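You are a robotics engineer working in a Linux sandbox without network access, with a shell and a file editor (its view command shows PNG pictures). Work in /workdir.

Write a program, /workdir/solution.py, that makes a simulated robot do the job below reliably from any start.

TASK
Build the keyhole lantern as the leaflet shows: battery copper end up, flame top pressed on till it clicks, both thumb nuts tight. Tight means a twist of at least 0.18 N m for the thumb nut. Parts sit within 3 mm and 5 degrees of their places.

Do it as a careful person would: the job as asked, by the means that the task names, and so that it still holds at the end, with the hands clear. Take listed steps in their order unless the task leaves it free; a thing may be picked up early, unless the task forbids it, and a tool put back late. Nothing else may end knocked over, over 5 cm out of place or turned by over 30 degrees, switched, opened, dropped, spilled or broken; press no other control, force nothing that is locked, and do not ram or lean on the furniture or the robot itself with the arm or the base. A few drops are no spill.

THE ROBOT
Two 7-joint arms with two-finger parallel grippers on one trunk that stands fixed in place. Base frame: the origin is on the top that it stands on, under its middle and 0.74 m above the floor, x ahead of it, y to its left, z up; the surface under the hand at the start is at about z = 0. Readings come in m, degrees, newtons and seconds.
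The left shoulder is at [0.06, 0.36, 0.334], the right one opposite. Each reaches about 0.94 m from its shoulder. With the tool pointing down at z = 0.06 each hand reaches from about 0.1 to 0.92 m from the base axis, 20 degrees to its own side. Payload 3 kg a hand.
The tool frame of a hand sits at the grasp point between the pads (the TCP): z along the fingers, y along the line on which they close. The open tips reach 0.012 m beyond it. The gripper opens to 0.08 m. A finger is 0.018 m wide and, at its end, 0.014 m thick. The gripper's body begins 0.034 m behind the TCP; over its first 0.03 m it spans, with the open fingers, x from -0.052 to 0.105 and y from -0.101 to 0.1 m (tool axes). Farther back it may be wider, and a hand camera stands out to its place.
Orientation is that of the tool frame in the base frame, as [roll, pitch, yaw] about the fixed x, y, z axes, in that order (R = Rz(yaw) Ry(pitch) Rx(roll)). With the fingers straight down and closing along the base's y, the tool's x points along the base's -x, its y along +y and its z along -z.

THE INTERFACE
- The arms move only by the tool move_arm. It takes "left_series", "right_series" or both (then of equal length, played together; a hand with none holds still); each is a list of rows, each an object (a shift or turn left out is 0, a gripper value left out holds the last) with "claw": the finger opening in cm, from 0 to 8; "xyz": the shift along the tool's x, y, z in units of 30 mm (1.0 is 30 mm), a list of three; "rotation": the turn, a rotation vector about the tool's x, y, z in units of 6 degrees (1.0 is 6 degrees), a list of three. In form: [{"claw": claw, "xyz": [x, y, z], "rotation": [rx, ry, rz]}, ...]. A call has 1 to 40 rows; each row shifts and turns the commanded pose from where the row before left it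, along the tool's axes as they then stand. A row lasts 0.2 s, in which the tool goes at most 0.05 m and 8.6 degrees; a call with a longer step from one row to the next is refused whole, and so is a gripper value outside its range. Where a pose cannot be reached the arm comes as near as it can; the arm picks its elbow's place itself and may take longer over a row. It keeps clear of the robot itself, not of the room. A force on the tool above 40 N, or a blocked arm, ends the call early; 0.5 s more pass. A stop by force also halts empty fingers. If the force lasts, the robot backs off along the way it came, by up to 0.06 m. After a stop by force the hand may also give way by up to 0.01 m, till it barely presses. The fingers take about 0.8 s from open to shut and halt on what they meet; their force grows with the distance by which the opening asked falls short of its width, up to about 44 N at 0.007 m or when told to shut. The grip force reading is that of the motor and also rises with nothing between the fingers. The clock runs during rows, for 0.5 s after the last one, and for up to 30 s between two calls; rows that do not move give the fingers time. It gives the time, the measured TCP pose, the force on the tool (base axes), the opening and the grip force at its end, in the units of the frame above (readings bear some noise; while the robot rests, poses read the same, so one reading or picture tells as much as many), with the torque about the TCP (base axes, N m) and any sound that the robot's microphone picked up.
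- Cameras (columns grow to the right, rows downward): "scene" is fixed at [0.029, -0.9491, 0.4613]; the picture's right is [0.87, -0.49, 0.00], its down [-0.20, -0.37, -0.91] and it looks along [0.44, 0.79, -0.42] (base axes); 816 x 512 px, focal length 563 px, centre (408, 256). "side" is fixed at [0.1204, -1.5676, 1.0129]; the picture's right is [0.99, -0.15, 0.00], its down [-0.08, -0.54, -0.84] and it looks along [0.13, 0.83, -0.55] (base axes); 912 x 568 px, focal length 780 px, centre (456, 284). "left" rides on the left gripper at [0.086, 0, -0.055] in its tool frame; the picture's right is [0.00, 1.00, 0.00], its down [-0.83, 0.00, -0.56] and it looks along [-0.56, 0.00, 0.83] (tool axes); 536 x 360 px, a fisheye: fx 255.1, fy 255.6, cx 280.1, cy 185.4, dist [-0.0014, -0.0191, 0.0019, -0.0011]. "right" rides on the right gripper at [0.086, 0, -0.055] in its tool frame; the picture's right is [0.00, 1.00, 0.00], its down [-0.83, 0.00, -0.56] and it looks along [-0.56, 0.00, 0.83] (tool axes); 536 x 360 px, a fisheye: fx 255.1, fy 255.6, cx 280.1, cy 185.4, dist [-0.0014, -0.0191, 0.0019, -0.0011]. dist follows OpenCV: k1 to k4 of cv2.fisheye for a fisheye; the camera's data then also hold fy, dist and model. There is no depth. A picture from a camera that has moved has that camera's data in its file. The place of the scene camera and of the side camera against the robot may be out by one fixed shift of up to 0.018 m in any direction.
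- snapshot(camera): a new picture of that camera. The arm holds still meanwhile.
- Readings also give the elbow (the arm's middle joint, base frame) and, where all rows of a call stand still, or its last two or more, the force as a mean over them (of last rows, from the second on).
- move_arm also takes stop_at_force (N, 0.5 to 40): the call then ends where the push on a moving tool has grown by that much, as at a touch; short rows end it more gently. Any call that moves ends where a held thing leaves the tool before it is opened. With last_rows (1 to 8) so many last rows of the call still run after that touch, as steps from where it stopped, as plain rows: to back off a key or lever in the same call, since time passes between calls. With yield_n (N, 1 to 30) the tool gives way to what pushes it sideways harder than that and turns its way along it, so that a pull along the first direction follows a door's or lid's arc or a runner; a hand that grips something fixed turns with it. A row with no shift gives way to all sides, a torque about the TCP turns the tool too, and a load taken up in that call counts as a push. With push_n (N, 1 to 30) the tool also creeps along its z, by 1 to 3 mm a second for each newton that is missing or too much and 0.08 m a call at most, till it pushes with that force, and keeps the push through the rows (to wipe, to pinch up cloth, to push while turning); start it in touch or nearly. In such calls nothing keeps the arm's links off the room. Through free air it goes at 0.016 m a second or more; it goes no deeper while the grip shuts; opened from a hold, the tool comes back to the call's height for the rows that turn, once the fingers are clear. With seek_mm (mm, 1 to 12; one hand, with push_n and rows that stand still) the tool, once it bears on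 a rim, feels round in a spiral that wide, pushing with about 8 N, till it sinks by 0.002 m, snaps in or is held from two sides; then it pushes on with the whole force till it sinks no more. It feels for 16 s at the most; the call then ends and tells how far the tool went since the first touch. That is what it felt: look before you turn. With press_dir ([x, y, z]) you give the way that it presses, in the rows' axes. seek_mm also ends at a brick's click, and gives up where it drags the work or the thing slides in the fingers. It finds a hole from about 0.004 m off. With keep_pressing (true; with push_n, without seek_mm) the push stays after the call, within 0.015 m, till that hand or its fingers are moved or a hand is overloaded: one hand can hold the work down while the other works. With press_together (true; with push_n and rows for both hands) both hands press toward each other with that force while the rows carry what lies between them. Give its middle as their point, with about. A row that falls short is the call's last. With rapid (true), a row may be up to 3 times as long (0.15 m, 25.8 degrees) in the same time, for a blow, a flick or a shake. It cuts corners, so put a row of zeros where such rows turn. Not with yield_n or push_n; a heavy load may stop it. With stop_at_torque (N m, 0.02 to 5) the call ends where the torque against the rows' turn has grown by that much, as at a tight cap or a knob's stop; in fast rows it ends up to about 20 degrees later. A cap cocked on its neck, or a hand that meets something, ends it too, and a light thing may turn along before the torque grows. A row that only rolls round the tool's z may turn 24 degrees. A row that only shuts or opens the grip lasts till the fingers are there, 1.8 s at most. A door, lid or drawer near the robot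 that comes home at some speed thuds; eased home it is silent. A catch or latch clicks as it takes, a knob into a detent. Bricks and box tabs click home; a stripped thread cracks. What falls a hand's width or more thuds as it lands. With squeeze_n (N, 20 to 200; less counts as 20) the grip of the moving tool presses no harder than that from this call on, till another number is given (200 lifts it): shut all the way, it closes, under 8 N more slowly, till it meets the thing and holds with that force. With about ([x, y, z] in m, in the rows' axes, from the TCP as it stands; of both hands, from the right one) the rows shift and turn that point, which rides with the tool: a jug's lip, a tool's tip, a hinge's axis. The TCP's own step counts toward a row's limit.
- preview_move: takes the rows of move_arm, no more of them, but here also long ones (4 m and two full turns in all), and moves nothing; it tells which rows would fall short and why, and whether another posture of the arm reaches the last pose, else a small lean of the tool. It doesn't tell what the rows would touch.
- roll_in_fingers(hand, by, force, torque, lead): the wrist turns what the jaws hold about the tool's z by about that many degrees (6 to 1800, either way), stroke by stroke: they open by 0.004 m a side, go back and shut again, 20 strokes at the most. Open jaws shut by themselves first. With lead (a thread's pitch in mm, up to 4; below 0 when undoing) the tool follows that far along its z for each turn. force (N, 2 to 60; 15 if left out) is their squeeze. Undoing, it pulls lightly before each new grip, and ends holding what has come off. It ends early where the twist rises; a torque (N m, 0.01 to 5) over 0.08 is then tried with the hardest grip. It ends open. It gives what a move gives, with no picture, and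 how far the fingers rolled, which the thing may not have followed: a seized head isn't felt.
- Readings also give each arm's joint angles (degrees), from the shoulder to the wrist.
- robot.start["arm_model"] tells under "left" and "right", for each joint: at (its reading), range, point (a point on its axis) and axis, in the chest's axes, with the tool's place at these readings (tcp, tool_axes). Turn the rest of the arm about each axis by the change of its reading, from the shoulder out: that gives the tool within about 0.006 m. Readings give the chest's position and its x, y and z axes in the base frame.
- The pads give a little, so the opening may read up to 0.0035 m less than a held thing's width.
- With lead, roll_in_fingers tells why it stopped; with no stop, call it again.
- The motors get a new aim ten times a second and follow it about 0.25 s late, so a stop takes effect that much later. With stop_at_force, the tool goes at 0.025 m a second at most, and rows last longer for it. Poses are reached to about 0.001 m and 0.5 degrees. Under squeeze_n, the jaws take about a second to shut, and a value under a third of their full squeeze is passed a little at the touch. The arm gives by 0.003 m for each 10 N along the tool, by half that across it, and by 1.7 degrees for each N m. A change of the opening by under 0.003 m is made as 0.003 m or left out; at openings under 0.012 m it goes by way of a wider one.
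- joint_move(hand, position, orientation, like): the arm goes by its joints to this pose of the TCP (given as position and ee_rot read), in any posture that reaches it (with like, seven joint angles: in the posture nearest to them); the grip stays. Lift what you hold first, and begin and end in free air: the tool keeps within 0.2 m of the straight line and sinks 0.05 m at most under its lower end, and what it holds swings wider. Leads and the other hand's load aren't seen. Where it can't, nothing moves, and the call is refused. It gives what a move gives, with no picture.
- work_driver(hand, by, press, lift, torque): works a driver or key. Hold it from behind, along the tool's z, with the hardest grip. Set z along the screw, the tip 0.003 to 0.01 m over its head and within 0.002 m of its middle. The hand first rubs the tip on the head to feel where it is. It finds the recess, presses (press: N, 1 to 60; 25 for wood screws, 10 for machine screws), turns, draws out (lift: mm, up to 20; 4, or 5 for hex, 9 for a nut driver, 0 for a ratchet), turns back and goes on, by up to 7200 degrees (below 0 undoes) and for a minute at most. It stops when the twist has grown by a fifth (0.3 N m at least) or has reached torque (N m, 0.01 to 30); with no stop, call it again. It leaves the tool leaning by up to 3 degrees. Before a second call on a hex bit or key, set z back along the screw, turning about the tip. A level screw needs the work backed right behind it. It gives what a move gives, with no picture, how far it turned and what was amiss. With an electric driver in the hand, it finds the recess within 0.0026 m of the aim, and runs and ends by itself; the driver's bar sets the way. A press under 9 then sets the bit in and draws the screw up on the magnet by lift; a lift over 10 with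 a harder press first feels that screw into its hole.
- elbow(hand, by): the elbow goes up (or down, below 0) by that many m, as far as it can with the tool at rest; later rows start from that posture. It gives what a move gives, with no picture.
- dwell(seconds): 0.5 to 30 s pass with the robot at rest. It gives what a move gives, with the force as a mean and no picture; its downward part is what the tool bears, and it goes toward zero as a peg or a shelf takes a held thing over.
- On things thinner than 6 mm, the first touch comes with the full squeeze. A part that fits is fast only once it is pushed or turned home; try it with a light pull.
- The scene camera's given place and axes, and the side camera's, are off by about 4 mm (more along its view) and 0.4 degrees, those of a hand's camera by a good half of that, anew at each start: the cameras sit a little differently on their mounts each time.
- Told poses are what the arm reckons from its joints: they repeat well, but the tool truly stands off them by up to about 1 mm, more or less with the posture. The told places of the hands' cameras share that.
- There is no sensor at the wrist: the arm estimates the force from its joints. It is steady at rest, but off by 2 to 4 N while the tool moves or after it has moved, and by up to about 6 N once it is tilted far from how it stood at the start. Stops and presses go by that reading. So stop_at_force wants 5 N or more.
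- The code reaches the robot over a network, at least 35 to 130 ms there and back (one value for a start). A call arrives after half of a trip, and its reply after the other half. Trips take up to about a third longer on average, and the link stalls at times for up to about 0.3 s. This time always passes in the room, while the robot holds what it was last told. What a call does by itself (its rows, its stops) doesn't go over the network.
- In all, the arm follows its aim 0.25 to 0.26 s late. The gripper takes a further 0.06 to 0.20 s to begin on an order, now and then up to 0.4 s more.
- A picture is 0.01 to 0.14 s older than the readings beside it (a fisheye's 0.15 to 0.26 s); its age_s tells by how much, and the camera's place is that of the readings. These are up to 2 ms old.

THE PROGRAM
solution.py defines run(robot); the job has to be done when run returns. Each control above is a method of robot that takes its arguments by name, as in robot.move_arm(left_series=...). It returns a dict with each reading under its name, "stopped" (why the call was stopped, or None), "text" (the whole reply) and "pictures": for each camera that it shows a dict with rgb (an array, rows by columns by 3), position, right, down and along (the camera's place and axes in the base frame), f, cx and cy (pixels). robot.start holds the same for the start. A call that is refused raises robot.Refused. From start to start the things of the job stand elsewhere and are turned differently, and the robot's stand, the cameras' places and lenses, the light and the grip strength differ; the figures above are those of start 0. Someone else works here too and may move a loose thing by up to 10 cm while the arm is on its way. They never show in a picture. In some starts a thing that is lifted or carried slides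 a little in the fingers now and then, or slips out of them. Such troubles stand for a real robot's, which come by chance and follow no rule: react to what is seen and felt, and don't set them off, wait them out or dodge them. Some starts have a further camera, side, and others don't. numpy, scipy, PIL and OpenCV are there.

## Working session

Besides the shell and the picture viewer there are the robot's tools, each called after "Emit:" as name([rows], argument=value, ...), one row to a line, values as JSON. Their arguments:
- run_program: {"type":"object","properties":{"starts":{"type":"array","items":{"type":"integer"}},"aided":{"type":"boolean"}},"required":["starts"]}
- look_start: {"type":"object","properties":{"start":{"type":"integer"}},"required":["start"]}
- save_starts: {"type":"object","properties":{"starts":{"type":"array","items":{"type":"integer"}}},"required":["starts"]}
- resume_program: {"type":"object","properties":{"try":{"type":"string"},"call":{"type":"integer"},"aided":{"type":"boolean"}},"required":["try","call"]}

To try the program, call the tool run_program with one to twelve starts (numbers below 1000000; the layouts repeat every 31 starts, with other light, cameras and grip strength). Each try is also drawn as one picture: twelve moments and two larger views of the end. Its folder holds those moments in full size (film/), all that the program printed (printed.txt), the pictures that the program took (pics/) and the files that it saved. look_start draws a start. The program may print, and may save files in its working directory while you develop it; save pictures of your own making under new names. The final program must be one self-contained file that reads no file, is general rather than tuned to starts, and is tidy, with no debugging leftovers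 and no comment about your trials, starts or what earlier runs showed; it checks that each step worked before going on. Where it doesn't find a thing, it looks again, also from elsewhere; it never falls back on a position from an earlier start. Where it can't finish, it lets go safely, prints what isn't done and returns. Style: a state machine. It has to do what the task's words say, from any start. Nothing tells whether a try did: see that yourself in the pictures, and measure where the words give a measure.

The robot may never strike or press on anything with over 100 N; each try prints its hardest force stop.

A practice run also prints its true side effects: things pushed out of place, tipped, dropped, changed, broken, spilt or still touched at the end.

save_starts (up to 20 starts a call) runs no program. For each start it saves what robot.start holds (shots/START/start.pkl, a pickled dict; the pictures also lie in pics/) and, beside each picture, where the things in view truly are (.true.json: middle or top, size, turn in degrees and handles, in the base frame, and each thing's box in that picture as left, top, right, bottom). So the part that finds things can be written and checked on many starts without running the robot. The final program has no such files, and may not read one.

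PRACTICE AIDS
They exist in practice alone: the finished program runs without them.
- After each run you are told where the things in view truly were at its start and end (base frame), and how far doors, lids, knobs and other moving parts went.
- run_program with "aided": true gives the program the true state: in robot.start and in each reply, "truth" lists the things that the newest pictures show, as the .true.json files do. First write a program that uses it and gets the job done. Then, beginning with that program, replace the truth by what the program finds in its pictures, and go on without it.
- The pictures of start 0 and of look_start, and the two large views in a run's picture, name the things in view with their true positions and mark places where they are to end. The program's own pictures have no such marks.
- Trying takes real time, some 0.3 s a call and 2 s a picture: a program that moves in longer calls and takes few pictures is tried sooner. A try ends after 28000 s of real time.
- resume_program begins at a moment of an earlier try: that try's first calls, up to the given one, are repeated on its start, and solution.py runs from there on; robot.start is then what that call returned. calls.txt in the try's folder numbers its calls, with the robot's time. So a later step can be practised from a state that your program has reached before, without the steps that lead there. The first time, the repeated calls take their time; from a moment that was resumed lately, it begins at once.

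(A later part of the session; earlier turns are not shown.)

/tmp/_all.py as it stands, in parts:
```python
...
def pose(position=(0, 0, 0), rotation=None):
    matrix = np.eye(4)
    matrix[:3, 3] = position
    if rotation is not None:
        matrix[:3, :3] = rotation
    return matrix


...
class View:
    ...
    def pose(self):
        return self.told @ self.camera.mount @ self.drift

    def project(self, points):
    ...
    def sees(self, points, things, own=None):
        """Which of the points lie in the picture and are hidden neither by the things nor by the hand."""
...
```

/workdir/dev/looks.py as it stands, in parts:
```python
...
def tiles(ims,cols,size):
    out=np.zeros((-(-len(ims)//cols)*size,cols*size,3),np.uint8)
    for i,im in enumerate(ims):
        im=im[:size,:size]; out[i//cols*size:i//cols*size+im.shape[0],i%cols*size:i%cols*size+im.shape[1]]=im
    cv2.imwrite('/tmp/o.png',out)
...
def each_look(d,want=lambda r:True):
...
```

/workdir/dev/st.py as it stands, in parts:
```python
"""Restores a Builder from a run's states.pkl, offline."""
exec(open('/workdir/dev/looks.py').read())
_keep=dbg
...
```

```bash
cd /workdir && for s in 6 23; do echo "=== $s"; grep -E "plan |TROUBLE|stances|located|search thumb|place |thud" runs/038_start$s/log.txt | sed -E 's/ +/ /g' | cut -c1-150 | head -75; done
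```

```text
=== 6
[42 56s] stances 526 526 (461.5,-413.4,-0.4) yaw 37.1 lean 0.0
[42 56s] stances 386 386 (245.5,244.6,-0.0) yaw 90.5 lean 0.0
[42 56s] stances 1198 1198 (450.8,-42.6,0.1) yaw 96.1 lean 0.0
[42 56s] stances 618 619 (134.3,-21.0,0.1) yaw 0.0 lean 0.0
[42 56s] stances 273 552 (161.0,68.6,-0.2) yaw -0.1 lean 0.0
[42 56s] stances 393 393 (233.9,-319.0,-0.3) yaw 0.6 lean 0.0
[42 56s] stances 343 343 (146.6,-244.4,0.1) yaw 0.0 lean 0.0
[42 56s] stances 343 343 (207.6,-203.4,-0.3) yaw -0.0 lean 0.0
[42 56s] search thumb nut 0.0 None
[42 56s] search thumb nut 0.76 (244.5,-127.8,-0.1) yaw -0.0 lean 0.0
[42 56s] stances 299 299 (244.5,-127.8,-0.1) yaw -0.0 lean 0.0
[42 56s] search thumb nut 0.0 None
[42 56s] search thumb nut 0.75 (292.0,-333.1,-0.1) yaw -0.0 lean 0.0
[42 56s] stances 228 229 (292.0,-333.1,-0.1) yaw -0.0 lean 0.0
[42 56s] stances 188 188 (335.1,-228.0,0.1) yaw 0.0 lean 0.0
[42 56s] plan thumb nut 1 right (244.5,-127.8,15.9) yaw -105.0 lean 172.5 1.4
[48 93s] stances -4 32 (245.0,-126.8,0.0) yaw 0.0 lean 0.0
[48 93s] located [ 1.22 -0.18 0.01 0. 0. 0. ] 0.7 
[52 97s] located [ 0.04 -0.03 -0.03 0. 0. 0. ] 0.71 
[57 104s] said: move_arm heard: thud
[57 104s] TROUBLE DROPPED ON PURPOSE
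[95 153s] search thumb nut 0.0 None
[95 153s] search thumb nut 0.5 (232.5,-197.6,-0.2) yaw -0.0 lean 0.0
[95 153s] search thumb nut 0.67 (229.7,-200.4,16.6) yaw -0.0 lean 180.0
[95 153s] stances 219 219 (229.7,-200.4,16.6) yaw -0.0 lean 180.0
[95 153s] plan thumb nut left (292.3,-333.0,17.7) yaw -157.5 lean 150.0 3.0
[105 190s] stances 9 36 (293.2,-332.7,-0.0) yaw 0.0 lean 0.0
[105 190s] located [ 0.98 -0.04 -0.05 -0. 0. 0. ] 0.75 
[109 195s] located [ 0.09 -0.05 0.16 -0. 0. 0. ] 0.72 
[114 201s] TROUBLE DROPPED ON PURPOSE
[151 248s] search thumb nut 0.0 None
[151 248s] search thumb nut 0.58 (244.3,-361.8,-0.1) yaw -0.0 lean 0.0
[151 248s] search thumb nut 0.6 (244.1,-361.8,16.6) yaw -0.0 lean 180.0
[151 248s] stances 152 152 (244.1,-361.8,16.6) yaw -0.0 lean 180.0
[151 248s] plan thumb nut left (230.1,-200.2,17.1) yaw 180.0 lean 135.0 28.8
[161 296s] stances 5 21 (230.8,-199.6,0.0) yaw -0.0 lean 0.0
[161 296s] located [-0. 0.01 0.01 0. 0. -0. ] 0.61 
[162 300s] plan thumb nut 1 left (230.8,-199.6,15.0) yaw 22.5 lean 180.0 4.7
[168 312s] stances -4 28 (230.0,-200.4,16.3) yaw 0.0 lean 180.0
[168 312s] located [-0.03 0.01 0.02 0. 0. -0. ] 0.63 
[169 315s] plan thumb nut left (230.0,-200.4,16.3) yaw -180.0 lean 135.0 28.8
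[175 353s] stances 0 20 (231.0,-199.5,0.0) yaw -0.0 lean 0.0
[175 353s] located [-0. 0. 0.03 0. 0. -0. ] 0.61 
[176 356s] plan thumb nut 1 left (231.0,-199.5,15.0) yaw 22.5 lean 180.0 4.7
[182 368s] stances -4 28 (230.1,-200.3,16.3) yaw 0.0 lean 180.0
[182 368s] located [-0.03 0. 0.03 0. 0. -0. ] 0.64 
[183 371s] plan thumb nut left (230.1,-200.3,16.3) yaw -180.0 lean 135.0 28.8
[189 408s] stances 1 22 (230.7,-199.5,16.3) yaw 0.0 lean 180.0
[189 408s] located [-0.86 0.78 0.09 -0. 0. -0. ] 0.57 
[193 413s] located [-0.84 -0.06 0.34 0. 0. -0. ] 0.51 
[196 418s] place (338.1,547.3,16.2) yaw 105.0 lean 149.8 21.3
[213 441s] stances -15 4 (345.3,544.1,12.8) yaw -146.8 lean 90.0
[213 441s] located [ 0.29 -1.22 -0.84 0.06 0. 0.01] 0.17 
[213 441s] TROUBLE the thumb nut is not where it was
[249 489s] search thumb nut 0.0 None
[249 489s] search thumb nut 0.45 (332.7,541.1,0.0) yaw 0.0 lean 0.0
[249 489s] search thumb nut 0.51 (326.6,550.9,12.7) yaw 118.8 lean 90.0
[249 489s] search thumb nut 0.28 (335.7,226.4,38.5) yaw 0.2 lean 90.0
[249 489s] stances 70 108 (330.0,551.7,12.8) yaw 100.7 lean 90.0
[249 489s] plan thumb nut left (332.8,536.8,16.4) yaw 101.4 lean 150.0 25.7
[257 532s] stances 12 24 (330.3,551.6,12.8) yaw 102.0 lean 90.0
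[257 532s] located [-0.03 0.75 0.03 -1.3 0. -0. ] 0.58 
[261 537s] located [-0.15 -0.04 0.09 -0.45 -0. -0. ] 0.58 
[264 542s] place (340.5,538.2,18.5) yaw 105.0 lean 165.0 14.6
[279 560s] stances -4 26 (338.9,546.0,6.2) yaw -71.4 lean 54.0
[279 560s] located [ 0.14 -0.01 0.06 -0.18 -0. 0.13] 0.58 
[280 563s] plan thumb nut left (342.8,534.4,17.5) yaw 101.8 lean 155.5 4.4
[286 586s] stances 24 24 (338.6,546.0,6.2) yaw -70.4 lean 54.0
[286 586s] located [-0.07 0.15 -0.12 0.28 0.04 -0.21] 0.57 
[290 591s] located [ 0.16 -0.19 -0.05 -0.38 -0.05 0.28] 0.59 
[293 596s] place (339.2,541.9,17.4) yaw 105.0 lean 149.8 0.6
[308 614s] stances 44 51 (340.0,540.5,0.0) yaw 0.0 lean 0.0
[308 614s] located [-0.45 0.08 0.01 -0. -0. 0. ] 0.84 
[309 618s] plan thumb nut 1 left (340.0,540.5,15.0) yaw 127.5 lean 180.0 4.6
[315 630s] stances 25 27 (339.8,540.5,0.0) yaw 0.0 lean 0.0
=== 23
[42 57s] stances 638 638 (452.2,-241.5,-0.6) yaw 86.3 lean 0.0
[42 57s] stances 354 354 (283.8,233.9,-0.2) yaw 86.6 lean 0.0
[42 57s] stances 868 868 (474.7,-6.7,-0.2) yaw 60.1 lean 0.0
[42 57s] stances 295 297 (274.1,-472.3,0.2) yaw 0.1 lean 0.0
[42 57s] stances 267 507 (132.7,-59.5,-0.6) yaw -0.2 lean 0.0
[42 57s] stances 339 339 (232.6,-328.3,-0.4) yaw -3.0 lean 0.0
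[42 57s] stances 190 259 (327.0,-361.9,0.0) yaw 0.0 lean 0.0
[42 57s] stances 318 319 (208.9,-154.9,-0.4) yaw -0.1 lean 0.0
[42 57s] search thumb nut 0.0 None
[42 57s] search thumb nut 0.7 (348.4,-272.8,-0.2) yaw -0.0 lean 0.0
[42 57s] stances 179 179 (348.4,-272.8,-0.2) yaw -0.0 lean 0.0
[42 57s] search thumb nut 0.0 None
[42 57s] search thumb nut 0.61 (472.1,-406.0,-0.1) yaw -0.0 lean 0.0
[42 57s] search thumb nut 0.46 (479.1,-410.7,6.2) yaw 144.0 lean 54.0
[42 57s] stances 89 89 (472.1,-406.0,-0.1) yaw -0.0 lean 0.0
[42 57s] stances 231 231 (271.6,-218.8,0.2) yaw 0.0 lean 0.0
[42 57s] plan thumb nut 1 right (472.3,-405.6,14.9) yaw -82.5 lean 180.0 0.5
[48 94s] stances 16 31 (472.6,-405.2,-0.0) yaw -0.0 lean 0.0
[48 94s] located [ 0.49 -0.28 -0.01 0. 0. 0. ] 0.67 
[52 99s] located [-0.1 -0.1 0.16 0. 0. 0. ] 0.7 
[57 106s] said: move_arm heard: thud
[57 106s] TROUBLE DROPPED ON PURPOSE
[94 153s] search thumb nut 0.0 None
[94 153s] search thumb nut 0.62 (471.7,-406.1,-0.1) yaw -0.0 lean 0.0
[94 153s] search thumb nut 0.44 (476.1,-404.6,16.3) yaw -0.0 lean 180.0
[94 153s] stances 94 94 (471.7,-406.1,-0.1) yaw -0.0 lean 0.0
[94 153s] plan thumb nut 1 right (471.9,-405.9,14.9) yaw -82.5 lean 180.0 0.5
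[100 175s] stances 30 32 (472.1,-405.8,-0.0) yaw -0.0 lean 0.0
[100 175s] located [ 0.21 -0.16 -0.19 -0. 0. -0. ] 0.69 
[104 179s] located [ 0.04 0.01 -0.13 0. 0. 0. ] 0.72 
[109 187s] said: move_arm heard: thud
[109 187s] TROUBLE DROPPED ON PURPOSE
[146 233s] search thumb nut 0.0 None
[146 233s] search thumb nut 0.31 (583.2,26.7,-0.0) yaw -0.0 lean 0.0
[146 233s] search thumb nut 0.44 (338.7,-440.6,12.7) yaw -35.2 lean 90.0
[146 233s] search thumb nut 0.34 (384.1,-74.9,34.1) yaw 178.4 lean 90.0
[146 233s] stances 45 48 (339.1,-438.8,12.7) yaw -22.9 lean 90.0
[146 233s] plan thumb nut 1 right (348.9,-272.5,15.1) yaw -157.5 lean 172.5 1.0
[152 263s] stances -22 -22 (348.9,-272.5,-1.0) yaw 22.5 lean 0.0
[152 263s] located [ 0.76 -0.12 0.03 0. 0. 0. ] 0.02 
[152 263s] TROUBLE the thumb nut is not where it was
[192 318s] stances 190 190 (487.2,249.3,11.5) yaw -89.1 lean 0.0
[192 318s] search thumb nut 0.0 None
[192 318s] search thumb nut 0.7 (262.9,-287.8,-0.3) yaw -0.0 lean 0.0
[192 318s] stances 199 199 (262.9,-287.9,-0.3) yaw -0.0 lean 0.0
[192 318s] search thumb nut 0.0 None
[192 318s] search thumb nut 0.39 (329.9,-433.8,0.0) yaw 0.0 lean 0.0
[192 318s] search thumb nut 0.47 (339.7,-437.7,12.8) yaw -23.6 lean 90.0
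[192 318s] search thumb nut 0.4 (491.1,181.5,37.9) yaw -0.2 lean 90.0
[192 318s] stances 89 89 (339.7,-437.7,12.8) yaw -23.6 lean 90.0
[192 318s] plan thumb nut 1 left (262.9,-287.7,15.8) yaw 67.5 lean 172.5 7.2
[204 370s] stances 39 41 (263.2,-287.3,0.0) yaw 0.0 lean 0.0
[204 370s] located [-0.35 0.09 0.24 -0. -0. 0. ] 0.78 
[208 375s] located [-0.52 0.2 0.87 -0. -0. 0. ] 0.78 
[213 383s] said: move_arm heard: thud
[213 383s] TROUBLE DROPPED ON PURPOSE
[250 430s] search thumb nut 0.0 None
[250 430s] search thumb nut 0.37 (359.4,-118.8,-0.0) yaw -0.0 lean 0.0
[250 430s] search thumb nut 0.38 (507.8,60.4,12.7) yaw -24.1 lean 90.0
[250 430s] search thumb nut 0.35 (384.3,-74.3,34.2) yaw 178.5 lean 90.0
[250 430s] stances 192 196 (265.8,-196.2,6.9) yaw -64.7 lean 90.0
[250 430s] plan amber tube right (274.9,-472.2,87.2) yaw -29.9 lean 157.5 2.3
[257 469s] stances 21 98 (273.8,-470.9,0.1) yaw 0.0 lean 0.0
[257 469s] located [ 1.5 -0.59 -0.37 0.01 0. 0. ] 0.79 
[261 474s] located [ 0.08 -0.01 -0.11 0.01 0.01 -0. ] 0.75 
[264 479s] place (460.0,-540.1,85.9) yaw -105.0 lean 157.6 0.1
[279 495s] stances -24 99 (461.4,-539.9,0.3) yaw -0.1 lean 0.0
[279 495s] located [ 0.3 -1.36 0.42 -0. -0. -0. ] 0.8 
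[280 498s] plan thumb nut right (325.5,-432.1,15.3) yaw 157.2 lean 165.0 44.1
[286 522s] stances 3 23 (338.6,-438.8,12.7) yaw -21.3 lean 90.0
[286 522s] located [-0.06 -1.08 0.27 0.28 -0. -0. ] 0.57 
[290 526s] located [ 0.12 -0.23 -0.11 -0.38 -0. 0. ] 0.58 
[293 531s] place (583.0,-443.0,27.3) yaw -45.0 lean 127.5 15.7
[308 550s] stances -6 17 (574.8,-434.3,6.2) yaw -55.8 lean 54.0
[308 550s] located [-0.01 -0.02 -0.01 -0.06 -0. 0.04] 0.52 
```

```bash
cd /workdir && for s in 6 23; do echo "=== $s"; grep -E "plan |TROUBLE|stances|located|search thumb|place |thud" runs/038_start$s/log.txt | sed -E 's/ +/ /g' | cut -c1-150 | tail -n +76 | head -42; done; cat dev/looks.py; sed -n '/def nut_shape/,/^$/p;/def battery_shape/,/^$/p' src/20_shapes.py
```

```text
=== 6
[315 630s] located [-0.19 -0.15 0.08 -0. 0. 0. ] 0.62 
[319 634s] located [-0.24 -0.08 0.46 -0. 0. 0. ] 0.67 
[322 639s] place (314.1,-74.1,190.0) yaw 90.5 lean 180.0 4.1
[388 752s] TROUBLE no way found to bring the thumb nut 2
[423 825s] TROUBLE no way found to bring the thumb nut 2
[462 908s] stances 164 164 (465.5,304.0,11.9) yaw -94.5 lean 0.0
[462 908s] TROUBLE no way found to bring the thumb nut 2
[499 988s] TROUBLE no way found to bring the thumb nut 2
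[535 1064s] TROUBLE no way found to bring the thumb nut 2
[574 1147s] stances 162 162 (465.4,304.0,11.8) yaw -93.6 lean 0.1
[574 1147s] TROUBLE no way found to bring the thumb nut 2
[611 1226s] TROUBLE no way found to bring the thumb nut 2
=== 23
[309 554s] plan thumb nut right (581.6,-444.3,17.0) yaw -49.6 lean 162.7 7.4
[315 571s] stances 15 20 (575.4,-433.5,6.2) yaw -59.4 lean 54.0
[315 571s] located [ 0.26 -0.16 -0.26 -0.13 0.02 -0.09] 0.67 
[319 576s] located [ 0.1 -0.26 0.52 -0.37 0.05 -0.27] 0.57 
[322 580s] place (579.7,-438.7,16.4) yaw -67.5 lean 142.5 0.3
[337 600s] stances -10 19 (581.2,-442.3,-0.0) yaw 0.0 lean 0.0
[337 600s] located [-2.62 -0.27 -0.04 0. -0. 0. ] 0.58 
[338 603s] plan thumb nut 1 right (581.2,-442.3,15.0) yaw -180.0 lean 180.0 0.4
[344 615s] stances 13 29 (581.6,-443.0,-0.0) yaw -0.0 lean 0.0
[344 615s] located [ 0.51 -0.73 -0.14 0. 0. -0. ] 0.67 
[348 620s] located [ 0.09 0.06 -0.17 -0. 0. 0. ] 0.7 
[351 625s] place (330.0,-88.4,190.0) yaw -93.5 lean 179.9 0.1
[414 733s] TROUBLE no way found to bring the thumb nut 2
[450 787s] search thumb nut 0.0 None
[450 787s] search thumb nut 0.33 (358.5,-120.5,0.0) yaw 0.0 lean 0.0
[450 787s] search thumb nut 0.38 (510.0,63.9,12.7) yaw -24.7 lean 90.0
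[450 787s] search thumb nut 0.36 (384.8,-74.3,34.2) yaw 178.3 lean 90.0
[450 787s] TROUBLE no way found to bring the thumb nut 2
[487 865s] stances 234 234 (407.3,249.0,11.5) yaw -89.3 lean 0.0
[487 865s] stances 189 189 (486.9,249.3,11.6) yaw -89.0 lean 0.0
[487 865s] search thumb nut 0.0 None
[487 865s] search thumb nut 0.35 (358.0,-120.0,0.0) yaw 0.0 lean 0.0
[487 865s] search thumb nut 0.4 (506.2,65.7,6.2) yaw -35.0 lean 54.0
[487 865s] search thumb nut 0.42 (491.0,181.1,38.0) yaw -0.2 lean 90.0
[487 865s] stances 32 33 (491.0,179.8,38.0) yaw -0.6 lean 90.0
[487 865s] TROUBLE no way found to bring the thumb nut 2
[524 944s] stances 181 329 (132.6,-59.5,-0.4) yaw -0.1 lean 0.0
[524 944s] search thumb nut 0.0 None
[524 944s] search thumb nut 0.37 (357.5,-121.4,-0.1) yaw -0.0 lean 0.0
[524 944s] search thumb nut 0.42 (595.4,6.3,6.2) yaw 119.3 lean 54.0
[524 944s] search thumb nut 0.41 (383.7,158.0,38.3) yaw -0.2 lean 90.0
[524 944s] stances 20 28 (593.4,5.2,6.2) yaw 109.2 lean 54.0
[524 944s] TROUBLE no way found to bring the thumb nut 2
[560 1021s] search thumb nut 0.0 None
[560 1021s] search thumb nut 0.36 (358.4,-121.1,-0.0) yaw -0.0 lean 0.0
[560 1021s] search thumb nut 0.32 (357.5,-121.2,16.4) yaw -0.0 lean 180.0
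[560 1021s] search thumb nut 0.36 (384.6,-74.8,34.2) yaw 178.2 lean 90.0
[560 1021s] TROUBLE no way found to bring the thumb nut 2
[597 1091s] stances 190 190 (487.1,249.3,11.4) yaw -89.2 lean 0.1
[597 1091s] search thumb nut 0.0 None
[597 1091s] search thumb nut 0.34 (358.3,-120.9,-0.0) yaw 0.0 lean 0.0
[597 1091s] search thumb nut 0.38 (518.5,57.9,12.7) yaw -25.2 lean 90.0
exec(open('/workdir/dev/lib.py').read())
import pickle
KIND={k.name:k for k in (BENCH,BASE,RACK,*LOOSE_KINDS)}
def load_looks(d,want=lambda r:True):
    recs=pickle.load(open(f'{d}/looks.pkl','rb'))
    fs=[f for f in sorted(glob.glob(f'{d}/pics/*t.png'),key=lambda f:int(f.split('/')[-1].split('_')[0]))]
    pos=np.array([json.load(open(f.replace('.png','.json')))['position'] for f in fs])
    cams={'left':Camera(),'right':Camera()}; k=-1
    for r in recs:
        k+=1+next(i for i in range(len(fs)-k-1) if np.abs(pos[k+1+i]-r['told'][:3,3]).max()<1e-6)
        if not want(r): continue
        c=cams[r['side']]; c.mount=r['mount']; c.bench_tint=r['tint']
        v=View(load_pic(fs[k]),c,r['tool'],r['opening']); v.name=fs[k]; v.drift=np.eye(4); r['view']=v
        r['scene']={i:Thing(KIND[n].shape,T,KIND[n]) for i,n,T in r['things']}
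        if 'part' in r:
            i,n,T=r['part']; r['held']=i not in r['scene']
            if r['held']: r['scene'][i]=Thing(KIND[n].shape,r['tool']@r['grip'],KIND[n])
            r['thing']=r['scene'][i]
    return [r for r in recs if 'view' in r],cams
def tiles(ims,cols,size):
    out=np.zeros((-(-len(ims)//cols)*size,cols*size,3),np.uint8)
    for i,im in enumerate(ims):
        im=im[:size,:size]; out[i//cols*size:i//cols*size+im.shape[0],i%cols*size:i%cols*size+im.shape[1]]=im
    cv2.imwrite('/tmp/o.png',out)
def crop(r,size=400,margin=15,things=None,dots=True,gain=1.0):
    v=r['view']; th=things or [r['thing']]
    keep=v.rgb; v.rgb=np.clip(keep*gain,0,255)
    if dots: im=overlay(v,th,list(r['scene'].values()),crop=margin,size=size)
    else: im=overlay(v,[Thing(Shape(*t.shape.solids),t.pose) for t in th],[],crop=margin,size=size)
    v.rgb=keep
    cv2.putText(im,f"{r['call']} {r['state']}",(4,14),0,0.5,(0,255,255)); return im
def refit(items,builder,dims,free,freedom=spread((1.5,1.5,0.6),(0.15,0.15,0.7)),rounds=(4,3,2,2,2),sigma=1.5):
    """items: (thing, view, scene); every item has a pose of its own."""
    dims=dict(dims); d0=dict(dims)
    items=[(copy(t),v,[o for o in sc if o is not t]) for t,v,sc in items]
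    us=[resting(t,freedom) for t,_,_ in items]
    for reach in rounds:
        for inner in range(2):
            sh=builder(**dims); alt=[builder(**{**dims,k:dims[k]+1e-4}) for k in free]
            S=np.eye(len(free))/sigma**2; b=-np.array([dims[k]-d0[k] for k in free])/sigma**2; parts=[]
            for (th,v,sc),u in zip(items,us):
                th.shape=sh; t=Trace(th,v,sc,reach)
                if not len(t): continue
                width=reach*0.5; m,tr=t.misses(width); w=tr/(1+(m/(0.6*width))**2)**2
                eye=transform(inverse(th.pose),v.pose[:3,3]); g=t.leverage(th.pose)[:,:3]; o=sh.outline(eye)
                B=np.array([(((a.outline(eye)-o)[t.shown,:3]*g).sum(1)/1e-4 if len(a.outline(eye))==len(o) else 0*g[:,0]) for a in alt]).T
                A=u.leverage(t); K=np.diag(u.spread**-2.)
                Haa=A.T@(A*w[:,None])+K; Hab=A.T@(B*w[:,None]); ba=A.T@(w*m)-K@u.twist
                S+=B.T@(B*w[:,None])-Hab.T@np.linalg.solve(Haa,Hab); b+=B.T@(w*m)-Hab.T@np.linalg.solve(Haa,ba); parts.append((u,Haa,Hab,ba))
            step=np.linalg.solve(S,b)
            for u,Haa,Hab,ba in parts: u.move(np.linalg.solve(Haa,ba-Hab@step))
            for k,s in zip(free,step): dims[k]+=s
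    sh=builder(**dims)
    for t,_,_ in items: t.shape=sh
    print(' '.join(f'{k}={dims[k]:.2f}({s:.2f})' for k,s in zip(free,np.sqrt(np.diag(np.linalg.inv(S))))),'| support',np.mean([edge_support(t,[v],sc) for t,v,sc in items]).round(2),'n',len(items),'dz',np.mean([u.twist[2]*1000 for u in us]).round(2))
    return dims,items
def items_of(recs,name,near=0.2,upright=True):
    out=[]
    for r in recs:
        for t in r['scene'].values():
            c=transform(t.pose,t.shape.bounds.centre)
            if t.kind.name==name and np.linalg.norm(c-r['view'].pose[:3,3])<near and r['view'].sees(t.points(),list(r['scene'].values()),own=t).mean()>0.15:
                t=r['scene'][next(k for k,o in r['scene'].items() if o is t)]
                if upright: t.pose=shift(*t.pose[:3,3])@turn('z',heading(t.pose[:3,0]))
                out.append((t,r['view'],list(r['scene'].values())))
    return out
def show_items(items,size=320,margin=8,gain=1.3):
    ims=[]
    for t,v,sc in items:
        keep=v.rgb; v.rgb=np.clip(keep*gain,0,255); ims.append(overlay(v,[t],sc,crop=margin,size=size)); v.rgb=keep
    return ims
def each_look(d,want=lambda r:True):
    recs=pickle.load(open(f'{d}/looks.pkl','rb'))
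    fs=[f for f in sorted(glob.glob(f'{d}/pics/*t.png'),key=lambda f:int(f.split('/')[-1].split('_')[0]))]
    pos=np.array([json.load(open(f.replace('.png','.json')))['position'] for f in fs]); k=-1
    for r in recs:
        k+=1+next(i for i in range(len(fs)-k-1) if np.abs(pos[k+1+i]-r['told'][:3,3]).max()<1e-6)
        if not want(r): continue
        r=dict(r); c=Camera(); c.mount=r['mount']; c.bench_tint=r['tint']
        v=View(load_pic(fs[k]),c,r['tool'],r['opening']); v.name=fs[k]; told=v.pose; v.drift=r['drift']; r['view']=v
        r['scene']={i:Thing(KIND[n].shape,T,KIND[n]) for i,n,T in r['things']}
        if 'part' in r:
            i,n,T=r['part']; r['held']=i not in r['scene'] and r['state']!='CHECK'
            if i not in r['scene']: r['scene'][i]=Thing(KIND[n].shape,v.pose@inverse(told)@r['tool']@r['grip'] if r['held'] else T,KIND[n])
            r['thing']=r['scene'][i]
        yield r
def battery_shape():
    shape = Shape(drum(14, (0, 33.5), 'black'), drum(14, (33.5, 48.6), 'copper'), drum(5, (48.6, 50.4)))
    return shape.circle(14, 0.3).circle(14, 33.6).circle(14, 48.6).circle(5.1, 50.4).barrel(14, (0, 49))

def nut_shape():
    shape = Shape(drum(15.3, (0, 7), bore=6), drum(25.5, (7, 16.3), 'brass', bore=6)).barrel(25.85, (7, 16)).barrel(15.5, (0, 7))
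    return shape.circle(23.8, 17.1).circle(6.1, 17.1).circle(25.6, 7).circle(15.5, 0).circle(7, 0)
```

```bash
cd /workdir && cat src/30_vision.py src/35_search.py
```

```text
# ---------------------------------------------------------------- pictures

# Each colour as log(red / green), log(blue / green) and log(green), against the bench top: means, then spreads.
COLOURS = {
    'amber': ((0.58, -0.65, -0.2), (0.2, 0.45, 0.7)),
    'black': ((0.04, -0.03, -1.15), (0.12, 0.11, 0.5)),
    'brass': ((0.35, -0.76, -0.1), (0.105, 0.36, 0.85)),
    'copper': ((0.49, -0.42, -0.35), (0.14, 0.25, 0.8)),
    'dark wood': ((0.47, -0.25, -0.85), (0.09, 0.1, 0.6)),
    'grey wood': ((0.28, -0.15, -0.2), (0.05, 0.07, 0.55)),
    'pale wood': ((0.28, -0.24, 0.1), (0.055, 0.1, 0.6)),
    'red': ((0.71, 0.0, -0.3), (0.15, 0.08, 0.5)),
    'red wood': ((0.41, -0.11, -0.2), (0.08, 0.07, 0.5)),
    'steel': ((0.12, 0.1, 0.3), (0.05, 0.075, 0.7)),
    'tan wood': ((0.37, -0.25, 0.0), (0.07, 0.085, 0.55)),
    'wax': ((0.16, -0.05, 0.25), (0.055, 0.075, 0.65)),
}


def tint(rgb):
    red, green, blue = np.moveaxis(np.log(np.maximum(rgb, 0) + 4), -1, 0)
    return np.stack([red - green, blue - green, green], axis=-1)


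def likeness(tints, colour):
    mean, deviation = np.array(COLOURS[colour], np.float32)
    return 1 / (1 + (np.square((tints - mean) / deviation).sum(axis=-1) / 6) ** 3)


def told_pose(picture):
    axes = np.array([picture['right'], picture['down'], picture['along']], float).T
    return pose(picture['position'], Rotation.from_matrix(axes).as_matrix())


class Camera:
    """What is learnt of a camera: where it truly sits against its told place, and how it shows the bench top."""

    def __init__(self):
        self.mount = np.eye(4)
        self.bench_tint = np.zeros(3, np.float32)

    def align(self, views):
        """Finds the mount from where the pictures show the fingers."""
        found = []
        for offset in itertools.product((-2, 0, 2), (-2, 0, 2), (-4, 0, 4)):
            self.mount = np.eye(4)
            unknown = Unknown(self, 'mount', MOUNTING)
            unknown.move(np.array([*offset, 0, 0, 0]) * MM)
            fit([], views, [], [unknown], (6, 3, 2), fingers=True)
            found.append((sum(edge_support(view.hand, [view], []) for view in views), self.mount))
        self.mount = max(found, key=lambda pair: pair[0])[1]

    def balance(self, views):
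        spots = np.array(list(itertools.product(np.arange(0.1, 0.5, 0.01), np.arange(-0.5, 0.5, 0.01), [0.0])))
        tints = np.vstack([tint(view.sample(view.rgb, view.project(spots[view.sees(spots, [])]))) for view in views])
        self.bench_tint = np.median(tints[tints[:, 0] < np.percentile(tints[:, 0], 50)], axis=0)


class View:
    """One picture, with what is needed to find edges and colours in it."""

    def __init__(self, picture, camera, tool=None, opening=OPEN):
        self.told = told_pose(picture)
        self.camera = camera
        self.tool = tool
        self.hand = None if tool is None else Thing(jaws_shape(round(opening, 4)), tool)
        self.drift = np.eye(4)
        self.focal = np.array([picture['f'], picture.get('fy', picture['f'])])
        self.centre = np.array([picture['cx'], picture['cy']])
        self.lens = np.array(picture['dist']) if picture.get('model') == 'fisheye' else None
        self.rgb = np.asarray(picture['rgb'], np.float32)
        mixing = np.array([[0.35, 0.45, 0.2], [0.8, -0.8, 0.0], [0.25, 0.25, -0.5]], np.float32)
        self.smooth = cv2.GaussianBlur(self.rgb @ mixing.T, (0, 0), 0.7)
        self.slopes = [cv2.Scharr(self.smooth, -1, dx, 1 - dx, scale=1 / 32) for dx in (1, 0)]
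        self.light = cv2.GaussianBlur(self.smooth[..., 0], (0, 0), 2.0)
        self.grain = float(np.median(np.linalg.norm(self.slopes[0], axis=2)[self.light > 15]))

    @property
    def pose(self):
        return self.told @ self.camera.mount @ self.drift

    def project(self, points):
        local = transform(inverse(self.pose), points)
        if self.lens is None:
            return local[..., :2] / np.maximum(local[..., 2:], 1e-6) * self.focal + self.centre
        radius = np.hypot(local[..., 0], local[..., 1]) + 1e-12
        angle = np.arctan2(radius, local[..., 2])
        bent = angle * np.polyval([*self.lens[::-1], 1.0], np.minimum(angle, 1.5) ** 2)
        return local[..., :2] * (bent / radius)[..., None] * self.focal + self.centre

    def inside(self, pixels, border=4):
        height, width = self.light.shape
        within = np.all((pixels > border) & (pixels < [width - border, height - border]), axis=-1)
        if self.lens is not None:
            within &= np.linalg.norm((pixels - self.centre) / self.focal, axis=-1) < LENS_CIRCLE
        return within

    def sees(self, points, things, own=None):
        """Which of the points lie in the picture and are hidden neither by the things nor by the hand."""
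        eye = self.pose[:3, 3]
        seen = self.inside(self.project(points))
        for thing in [*things, self.hand]:
            if thing is not None and seen.any():
                grown = -0.25 * MM if thing is own else 1.0 * MM if thing is self.hand else 0.0
                seen[seen] = ~thing.hides(eye, points[seen], grown)
        return seen

    @staticmethod
    def sample(image, pixels, how=cv2.INTER_LINEAR):
        flat = pixels.reshape(-1, 2).astype(np.float32)
        padded = np.pad(flat, ((0, -len(flat) % 512), (0, 0))).reshape(-1, 512, 2)
        values = cv2.remap(image, padded, None, how, borderMode=cv2.BORDER_REPLICATE)
        return values.reshape(-1, *image.shape[2:])[:len(flat)].reshape(*pixels.shape[:-1], *image.shape[2:])

    def contrast(self, pixels, normals):
        """How plainly an edge runs through the pixels, square to the normals; 1 is just plain."""
        across, down = (self.sample(slope, pixels, cv2.INTER_CUBIC) for slope in self.slopes)
        step = np.linalg.norm(across * normals[..., :1] + down * normals[..., 1:], axis=-1)
        slant = np.linalg.norm(down * normals[..., :1] - across * normals[..., 1:], axis=-1)
        return np.sqrt(np.maximum(step ** 2 - slant ** 2, 0))

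    def tints(self, pixels):
        return tint(self.sample(self.rgb, pixels)) - self.camera.bench_tint

    def plain(self, pixels):
        return 1.5 * self.grain + 0.015 * self.sample(self.light, pixels)


# ---------------------------------------------------------------- fitting shapes to edges

class Trace:
    """The edges of one thing in one view, each with the picture's edges that lie near it."""

    def __init__(self, thing, view, scene, reach):
        self.thing, self.view = thing, view
        eye = view.pose[:3, 3]
        outline = thing.shape.outline(transform(inverse(thing.pose), eye))
        points = transform(thing.pose, outline[:, :3])
        tangents = outline[:, 3:] @ thing.pose[:3, :3].T
        others = [other for other in scene if other is not thing]
        self.shown = view.sees(points, [thing, *others], own=thing)
        self.shown &= np.abs((unit(points - eye) * tangents).sum(axis=1)) < 0.975
        self.local = outline[self.shown, :3]
        if not len(self):
            return
        self.pixels = view.project(points[self.shown])
        along = unit(view.project(points[self.shown] + MM * tangents[self.shown]) - self.pixels)
        self.normals = along[:, ::-1] * [1, -1]
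        steps = np.arange(-reach - 1, reach + 1.1, 0.5)
        line = self.pixels[:, None] + steps[None, :, None] * self.normals[:, None]
        profile = np.mean([view.contrast(line + side * along[:, None], self.normals[:, None])
                           for side in (-1, 0, 1)], axis=0) / view.plain(self.pixels)[:, None]
        before, peak, after = profile[:, :-2], profile[:, 1:-1], profile[:, 2:]
        bend = np.minimum(before - 2 * peak + after, -1e-6)
        self.places = steps[1:-1] + np.clip(0.25 * (before - after) / bend, -0.25, 0.25)
        self.strengths = np.where((peak >= before) & (peak > after) & (peak > 0.7), peak, 0)

    def __len__(self):
        return len(self.local)

    def misses(self, width):
        """Each point's distance in pixels from its likeliest edge, and the trust that edge earns."""
        points = transform(self.thing.pose, self.local)
        moved = ((self.view.project(points) - self.pixels) * self.normals).sum(axis=1)
        apart = self.places - moved[:, None]
        best = np.argmax(self.strengths ** 0.7 * np.exp(-0.5 * (apart / width) ** 2), axis=1)
        rows = np.arange(len(best))
        strength = self.strengths[rows, best] ** 2
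        return apart[rows, best], strength / (strength + 2.0)

    def leverage(self, frame):
        """Pixels that each point moves across its edge for a twist of the thing in the given frame."""
        points = transform(self.thing.pose, self.local)
        here = self.view.project(points)
        slope = np.stack([((self.view.project(points + 1e-5 * axis) - here) * self.normals).sum(axis=1) / 1e-5
                          for axis in frame[:3, :3].T], axis=1)
        return np.hstack([slope, np.cross(transform(inverse(frame), points), slope)])


def spread(millimetres, degrees):
    """How far a pose may be off: along and about its three axes."""
    return np.concatenate([np.ones(3) * millimetres * MM, np.radians(np.ones(3) * degrees)])


MOUNTING = spread((1.2, 1.2, 2.4), 0.25)


@dataclass
class Unknown:
    """A pose to be fitted: an attribute of its owner, free by `spread` in the axes of `frame`."""
    owner: object
    attribute: str
    spread: np.ndarray
    frame: np.ndarray = field(default_factory=lambda: np.eye(4))

    def __post_init__(self):
        self.start = getattr(self.owner, self.attribute).copy()
        self.twist = np.zeros(6)

    def move(self, step):
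        self.twist = self.twist + step
        setattr(self.owner, self.attribute, nudged(self.start @ self.frame, self.twist) @ inverse(self.frame))

    def leverage(self, trace):
        if self.owner is trace.thing:
            return trace.leverage(trace.thing.pose @ self.frame)
        if self.owner is trace.view or self.owner is trace.view.camera:
            return -trace.leverage(trace.view.pose)
        return np.zeros((len(trace), 6))


def fit(things, views, scene, unknowns, reaches=(6, 3, 2), fingers=False):
    """Moves the unknowns till the edges of the things, and of the fingers if asked, lie on the pictures' edges."""
    stiffness = np.concatenate([unknown.spread for unknown in unknowns]) ** -2
    for reach in reaches:
        traces = [trace for view in views for thing in [*things, *[view.hand] * fingers]
                  if len(trace := Trace(thing, view, scene, reach))]
        if not traces:
            return
        levers = np.vstack([np.hstack([unknown.leverage(trace) for unknown in unknowns]) for trace in traces])
        for width in reach * np.array([0.8, 0.6, 0.45, 0.4]):
            misses, trust = np.hstack([trace.misses(width) for trace in traces])
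            weights = trust / (1 + (misses / (0.6 * width)) ** 2) ** 2
            twists = np.concatenate([unknown.twist for unknown in unknowns])
            step = np.linalg.solve(levers.T @ (levers * weights[:, None]) + np.diag(stiffness),
                                   levers.T @ (weights * misses) - stiffness * twists)
            for unknown, part in zip(unknowns, step.reshape(-1, 6)):
                unknown.move(part)


def edge_support(thing, views, scene):
    """The share of the thing's edges in view that the pictures bear out; less where little of it is in view."""
    traces = [trace for view in views if len(trace := Trace(thing, view, scene, 2))]
    if not traces:
        return 0.0
    misses, trust = np.hstack([trace.misses(1.0) for trace in traces])
    enough = min(0.15 * len(views), 0.8) * len(thing.shape.edges)
    return float(np.sum(trust * np.exp(-0.5 * (misses / 0.8) ** 2)) / max(len(trust), enough))


def grip_support(part, view, scene):
    """Like edge_support, with each edge counting by how far it would move if the part slid between the pads."""
    trace = Trace(part, view, scene, 2)
    if not len(trace):
        return 0.0
    misses, trust = trace.misses(1.0)
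    weights = np.linalg.norm(trace.leverage(view.tool)[:, [0, 2, 4]] * [1, 1, 20], axis=1)
    return float(np.average(trust * np.exp(-0.5 * misses ** 2), weights=weights))


def seen_grip(shape, grip, view, scene):
    """How a held part lies in the fingers: as it did, unless the view plainly shows it slid down or swivelled."""
    pads = view.tool[:3, 1]
    frame = pose(view.tool[:3, 3], unit(np.array([np.cross(pads, UP), pads, UP - pads * pads[2]])).T)
    hold = inverse(frame) @ view.tool @ grip
    sliding = [(0, spread((0.1, 0.03, 2), 0.03), 0.08)]
    swivelling = [(tilt, spread((0.3, 0.03, 2), (0.03, 1, 0.03)), 0.2) for tilt in (0, -3, 3, -6, 6, -10, 10)]
    found = [(grip_support(Thing(shape, view.tool @ grip), view, scene), grip)]
    for down, (tilt, freedom, doubt) in itertools.product(range(-3, 19, 3), sliding + swivelling):
        part = Thing(shape, frame @ shift(z=-down * MM) @ turn('y', tilt) @ hold)
        fit([part], [view], scene, [Unknown(part, 'pose', freedom, inverse(hold))], (5, 3, 2))
        change = np.abs(twist_between(frame, part.pose @ inverse(hold))) / spread((25, 25, 200), 100)
        found.append((grip_support(part, view, scene) - doubt - change.sum(), inverse(view.tool) @ part.pose))
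    dbg('   held', round(found[0][0], 2), *[f'{s:.2f} {tw(inverse(frame) @ view.tool @ g @ inverse(hold))[::2]}' for s, g in sorted(found[1:], key=lambda p: -p[0])[:1]])
    return max(found, key=lambda pair: pair[0])[1]


def colour_support(thing, views, scene):
    """How well the pictures show the thing's colours where they should be."""
    local, names = thing.shape.paint
    points, scores = transform(thing.pose, local), []
    seen = [view.sees(points, [thing, *(other for other in scene if other is not thing)], own=thing) for view in views]
    for name in set(names):
        tints = np.vstack([view.tints(view.project(points[shown & (names == name)]))
                           for view, shown in zip(views, seen) if (shown & (names == name)).any()] or [np.zeros((0, 3))])
        if len(tints):
            scores.append(likeness(tints, name).mean())
    return float(np.mean(scores)) if scores else 0.0


# ---------------------------------------------------------------- finding things anywhere on the bench

class Overhead:
    """The views laid over level planes, where an edge or a colour adds up only at its true height."""

    CELL, STEP, DIRECTIONS = 2.5 * MM, 4 * MM, 12

    def __init__(self, views):
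        self.views = views
        self.xs, self.ys = np.arange(-32, 288) * self.CELL, np.arange(-288, 288) * self.CELL
        self.edges = {}

    def blend(self, level, measure):
        """The mean over the views of a measure of their pixels at one height; views from straight above count most."""
        coarse = [axis.reshape(-1, 4).mean(axis=1) for axis in (self.xs, self.ys)]
        points = np.stack(np.meshgrid(*coarse, indexing='ij'), axis=-1)
        points = np.dstack([points, np.full(points.shape[:2], level * self.STEP)])
        total, weights = 0, 1e-3
        for view in self.views:
            weight = view.sees(points, []) * np.maximum(unit(view.pose[:3, 3] - points)[..., 2], 0) ** 4
            weight, pixels = (cv2.resize(array.astype(np.float32), None, fx=4, fy=4) for array in (weight, view.project(points)))
            total, weights = total + weight * measure(view, pixels), weights + weight
        return total / weights

    @staticmethod
    def doubled_slopes(view, pixels):
        """Each cell's edge as a complex number: twice the angle across it, and its plainness up to 1."""
        flat = view.sample(view.smooth, pixels)
        along_x, along_y = (cv2.Scharr(flat, -1, dy, 1 - dy, scale=1 / 32) for dy in (0, 1))
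        doubled = np.square(along_x + 1j * along_y).sum(axis=2)
        return doubled / (np.abs(doubled) + (2 * view.grain + 0.03 * flat[..., 0]) ** 2)

    def response(self, level, cue):
        """How well each cell shows a colour, given by name, or an edge, given by the number of its direction."""
        if isinstance(cue, str):
            return self.blend(level, lambda view, pixels: likeness(view.tints(pixels), cue))
        if level not in self.edges:
            self.edges[level] = self.blend(level, self.doubled_slopes)
        along = -np.exp(-2j * np.pi * cue / self.DIRECTIONS)
        return cv2.dilate(np.maximum((self.edges[level] * along).real, 0).astype(np.float32), np.ones((2, 2), np.uint8))

    @staticmethod
    def top_view(thing):
        """A few of the level edges, and of the coloured points, that show from straight above."""
        eye = np.array([0.001, 0.002, 50.0])
        outline = thing.shape.outline(transform(inverse(thing.pose), eye))
        points, tangents = transform(thing.pose, outline[:, :3]), outline[:, 3:] @ thing.pose[:3, :3].T
        shown = ~thing.hides(eye, points + UP * MM, 0.1 * MM) | ~thing.hides(eye, points + 4 * UP * MM, 0.1 * MM)
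        shown &= (np.abs(tangents[:, 2]) < 0.8) & (outline[:, 2] < 0.16)
        edges = list(zip(points[shown], np.arctan2(tangents[shown, 1], tangents[shown, 0])))
        local, names = thing.shape.paint
        points = transform(thing.pose, local)
        shown = ~thing.hides(eye, points + UP * MM, 0.1 * MM)
        colours = list(zip(points[shown], names[shown].tolist()))
        return [[cues[i] for i in np.unique(np.linspace(0, len(cues), count, endpoint=False).astype(int))] if cues else []
                for cues, count in ((edges, 70), (colours, 25))]

    def places(self, thing, yaws, count, allowed):
        """The likeliest poses of a thing that rests as it does now, but shifted from the origin and turned."""
        edges, colours = self.top_view(thing)
        responses = {}

        def mean(cues, spin):
            total = np.zeros((len(self.xs), len(self.ys)), np.float32)
            for point, cue in cues:
                if not isinstance(cue, str):
                    cue = round((cue + np.radians(heading(spin[:3, 0]))) / np.pi * self.DIRECTIONS) % self.DIRECTIONS
                key = round(point[2] / self.STEP), cue
                if key not in responses:
                    responses[key] = self.response(*key)
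                offsets = np.round(transform(spin, point)[:2] / self.CELL).astype(int)
                here, there = (tuple(slice(max(n, 0), min(n, 0) or None) for n in sign * offsets) for sign in (-1, 1))
                total[here] += responses[key][there]
            return total / len(cues) if cues else 1.0

        best, best_yaw = np.zeros((2, len(self.xs), len(self.ys)), np.float32)
        for yaw in yaws:
            score = mean(edges, turn('z', yaw)) * mean(colours, turn('z', yaw))
            best_yaw[score > best] = yaw
            best = np.maximum(best, score)
        peaks = np.argwhere((best == ndimage.maximum_filter(best, 9)) & (best > 0.02))
        peaks = sorted(peaks, key=lambda peak: -best[tuple(peak)])
        poses = (shift(self.xs[row], self.ys[column]) @ turn('z', best_yaw[row, column]) @ thing.pose for row, column in peaks)
        return list(itertools.islice(filter(allowed, poses), count))
```

```bash
cd /workdir && cat > /tmp/a.py <<'E'
exec(open('/workdir/dev/looks.py').read())
ims=[]
for r in each_look('runs/038_start6',lambda r:r['call'] in (161,168,189,193,213,257)):
    v=r['view']; px=v.project(r['thing'].pose[:3,3]).astype(int)
    im=np.clip(v.rgb*1.3,0,255).astype(np.uint8)[...,::-1]; im=np.pad(im,((80,80),(80,80),(0,0)))[px[1]+10:px[1]+150,px[0]+10:px[0]+150]
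    im=cv2.resize(im,(300,300),interpolation=cv2.INTER_CUBIC); cv2.putText(im,str(r['call']),(4,14),0,0.5,(0,255,255)); ims.append(im)
P=np.array([[.356,-.123,.013]])
for r in each_look('runs/038_start23',lambda r:215<r['call']<=250):
    v=r['view']
    if not v.sees(P,[])[0]: continue
    px=v.project(P[0]).astype(int)
    im=np.clip(v.rgb*1.3,0,255).astype(np.uint8)[...,::-1]; im=np.pad(im,((80,80),(80,80),(0,0)))[px[1]+40:px[1]+120,px[0]+40:px[0]+120]
    im=cv2.resize(im,(300,300),interpolation=cv2.INTER_CUBIC); cv2.putText(im,str(r['call']),(4,14),0,0.5,(0,255,255)); ims.append(im)
tiles(ims[:15],5,300)
E
python3 /tmp/a.py
```

```text
(no output)
```

View /tmp/o.png

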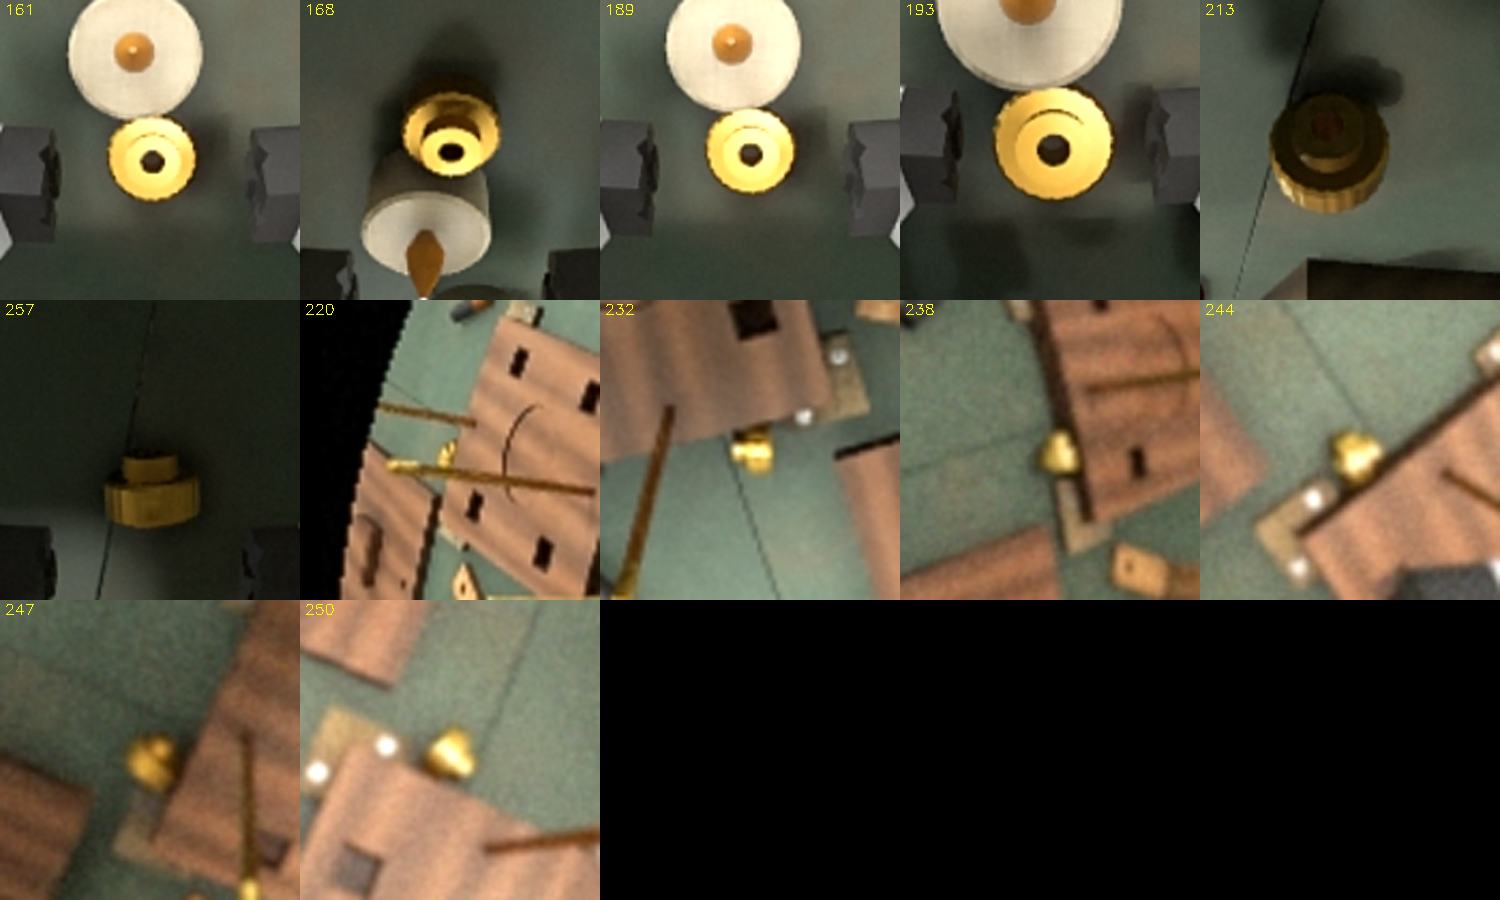

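```bash
cd /workdir && python3 - <<'E'
import glob,re
for d in sorted(glob.glob('runs/03[3678]_start*')):
    part=None; out=[]; plan=''
    for l in open(d+'/log.txt'):
        w=l.split('] ',1)[-1].split()
        if not w: continue
        if w[0]=='plan': plan=' '.join(w[1:w.index(next(x for x in w if x in('left','right')))]); ln=w[-2]
        if w[0].isupper(): st=w[0] if w[0]!='TROUBLE' else st
        if w[0]=='held':
            f=[float(x) for x in re.findall(r'-?\d+\.?\d*',l.split('] ',1)[-1])]
            if f[1]>f[0] and (abs(f[3])>1.5 or abs(f[4])>2): out.append(f'{plan} slid {f[3]:.0f}mm/{f[4]:.0f}deg')
        if 'slipped out' in l: out.append(f'{plan} OUT({ln})')
        if 'thud' in l: out.append(f'thud@{st}')
    print(d[5:],'; '.join(out)[:330])
E
```

```text
033_start3 thud@APPROACH; panel 4 slid 5mm/9deg; panel 4 slid 5mm/2deg; thumb nut 2 slid 0mm/-6deg
033_start7 thumb nut 2 slid 3mm/-0deg; thumb nut 2 slid -0mm/-6deg; thumb nut 2 slid 0mm/-3deg; thumb nut 2 slid 0mm/-4deg; thumb nut 2 slid 0mm/-3deg; thumb nut 2 slid 0mm/-6deg; thumb nut 2 slid 0mm/-6deg
036_start0 panel 2 slid -4mm/-0deg
036_start1 thud@GRASP
036_start11 dish slid -4mm/0deg; handle slid 2mm/-0deg; panel 3 slid -6mm/0deg; thumb nut 2 slid -2mm/0deg
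036_start12 
036_start17 
036_start5 
036_start6 
036_start9 
037_start1 thud@GRASP
037_start10 
037_start12 panel 3 slid -7mm/0deg; thumb nut slid -8mm/0deg; thumb nut slid -3mm/-0deg
037_start13 
037_start14 battery slid -6mm/0deg; flame top slid -2mm/-0deg
037_start15 
037_start16 
037_start17 handle slid 2mm/-0deg
037_start2 
037_start4 panel 1 slid -6mm/-0deg; panel 4 slid -7mm/0deg
037_start6 roof slid -4mm/-0deg; handle slid -3mm/-1deg
037_start8 thud@GRASP; handle slid -4mm/-1deg; panel 4 slid -10mm/-0deg; thud@CARRY; roof slid -9mm/1deg
038_start14 thud@GRASP
038_start16 
038_start18 thud@GRASP; thud@GRASP; thud@GRASP
038_start19 thud@GRASP; thud@GRASP; thud@GRASP; handle slid -6mm/-1deg
038_start2 thud@GRASP; thud@GRASP
038_start20 thud@GRASP; thud@GRASP
038_start21 thud@GRASP; handle slid -5mm/-0deg; thud@GRASP
038_start22 thud@GRASP; thud@GRASP
038_start23 thud@GRASP; thud@GRASP; thud@GRASP
038_start3 thud@GRASP; thud@GRASP; thud@GRASP; thud@GRASP
038_start6 thud@GRASP
```

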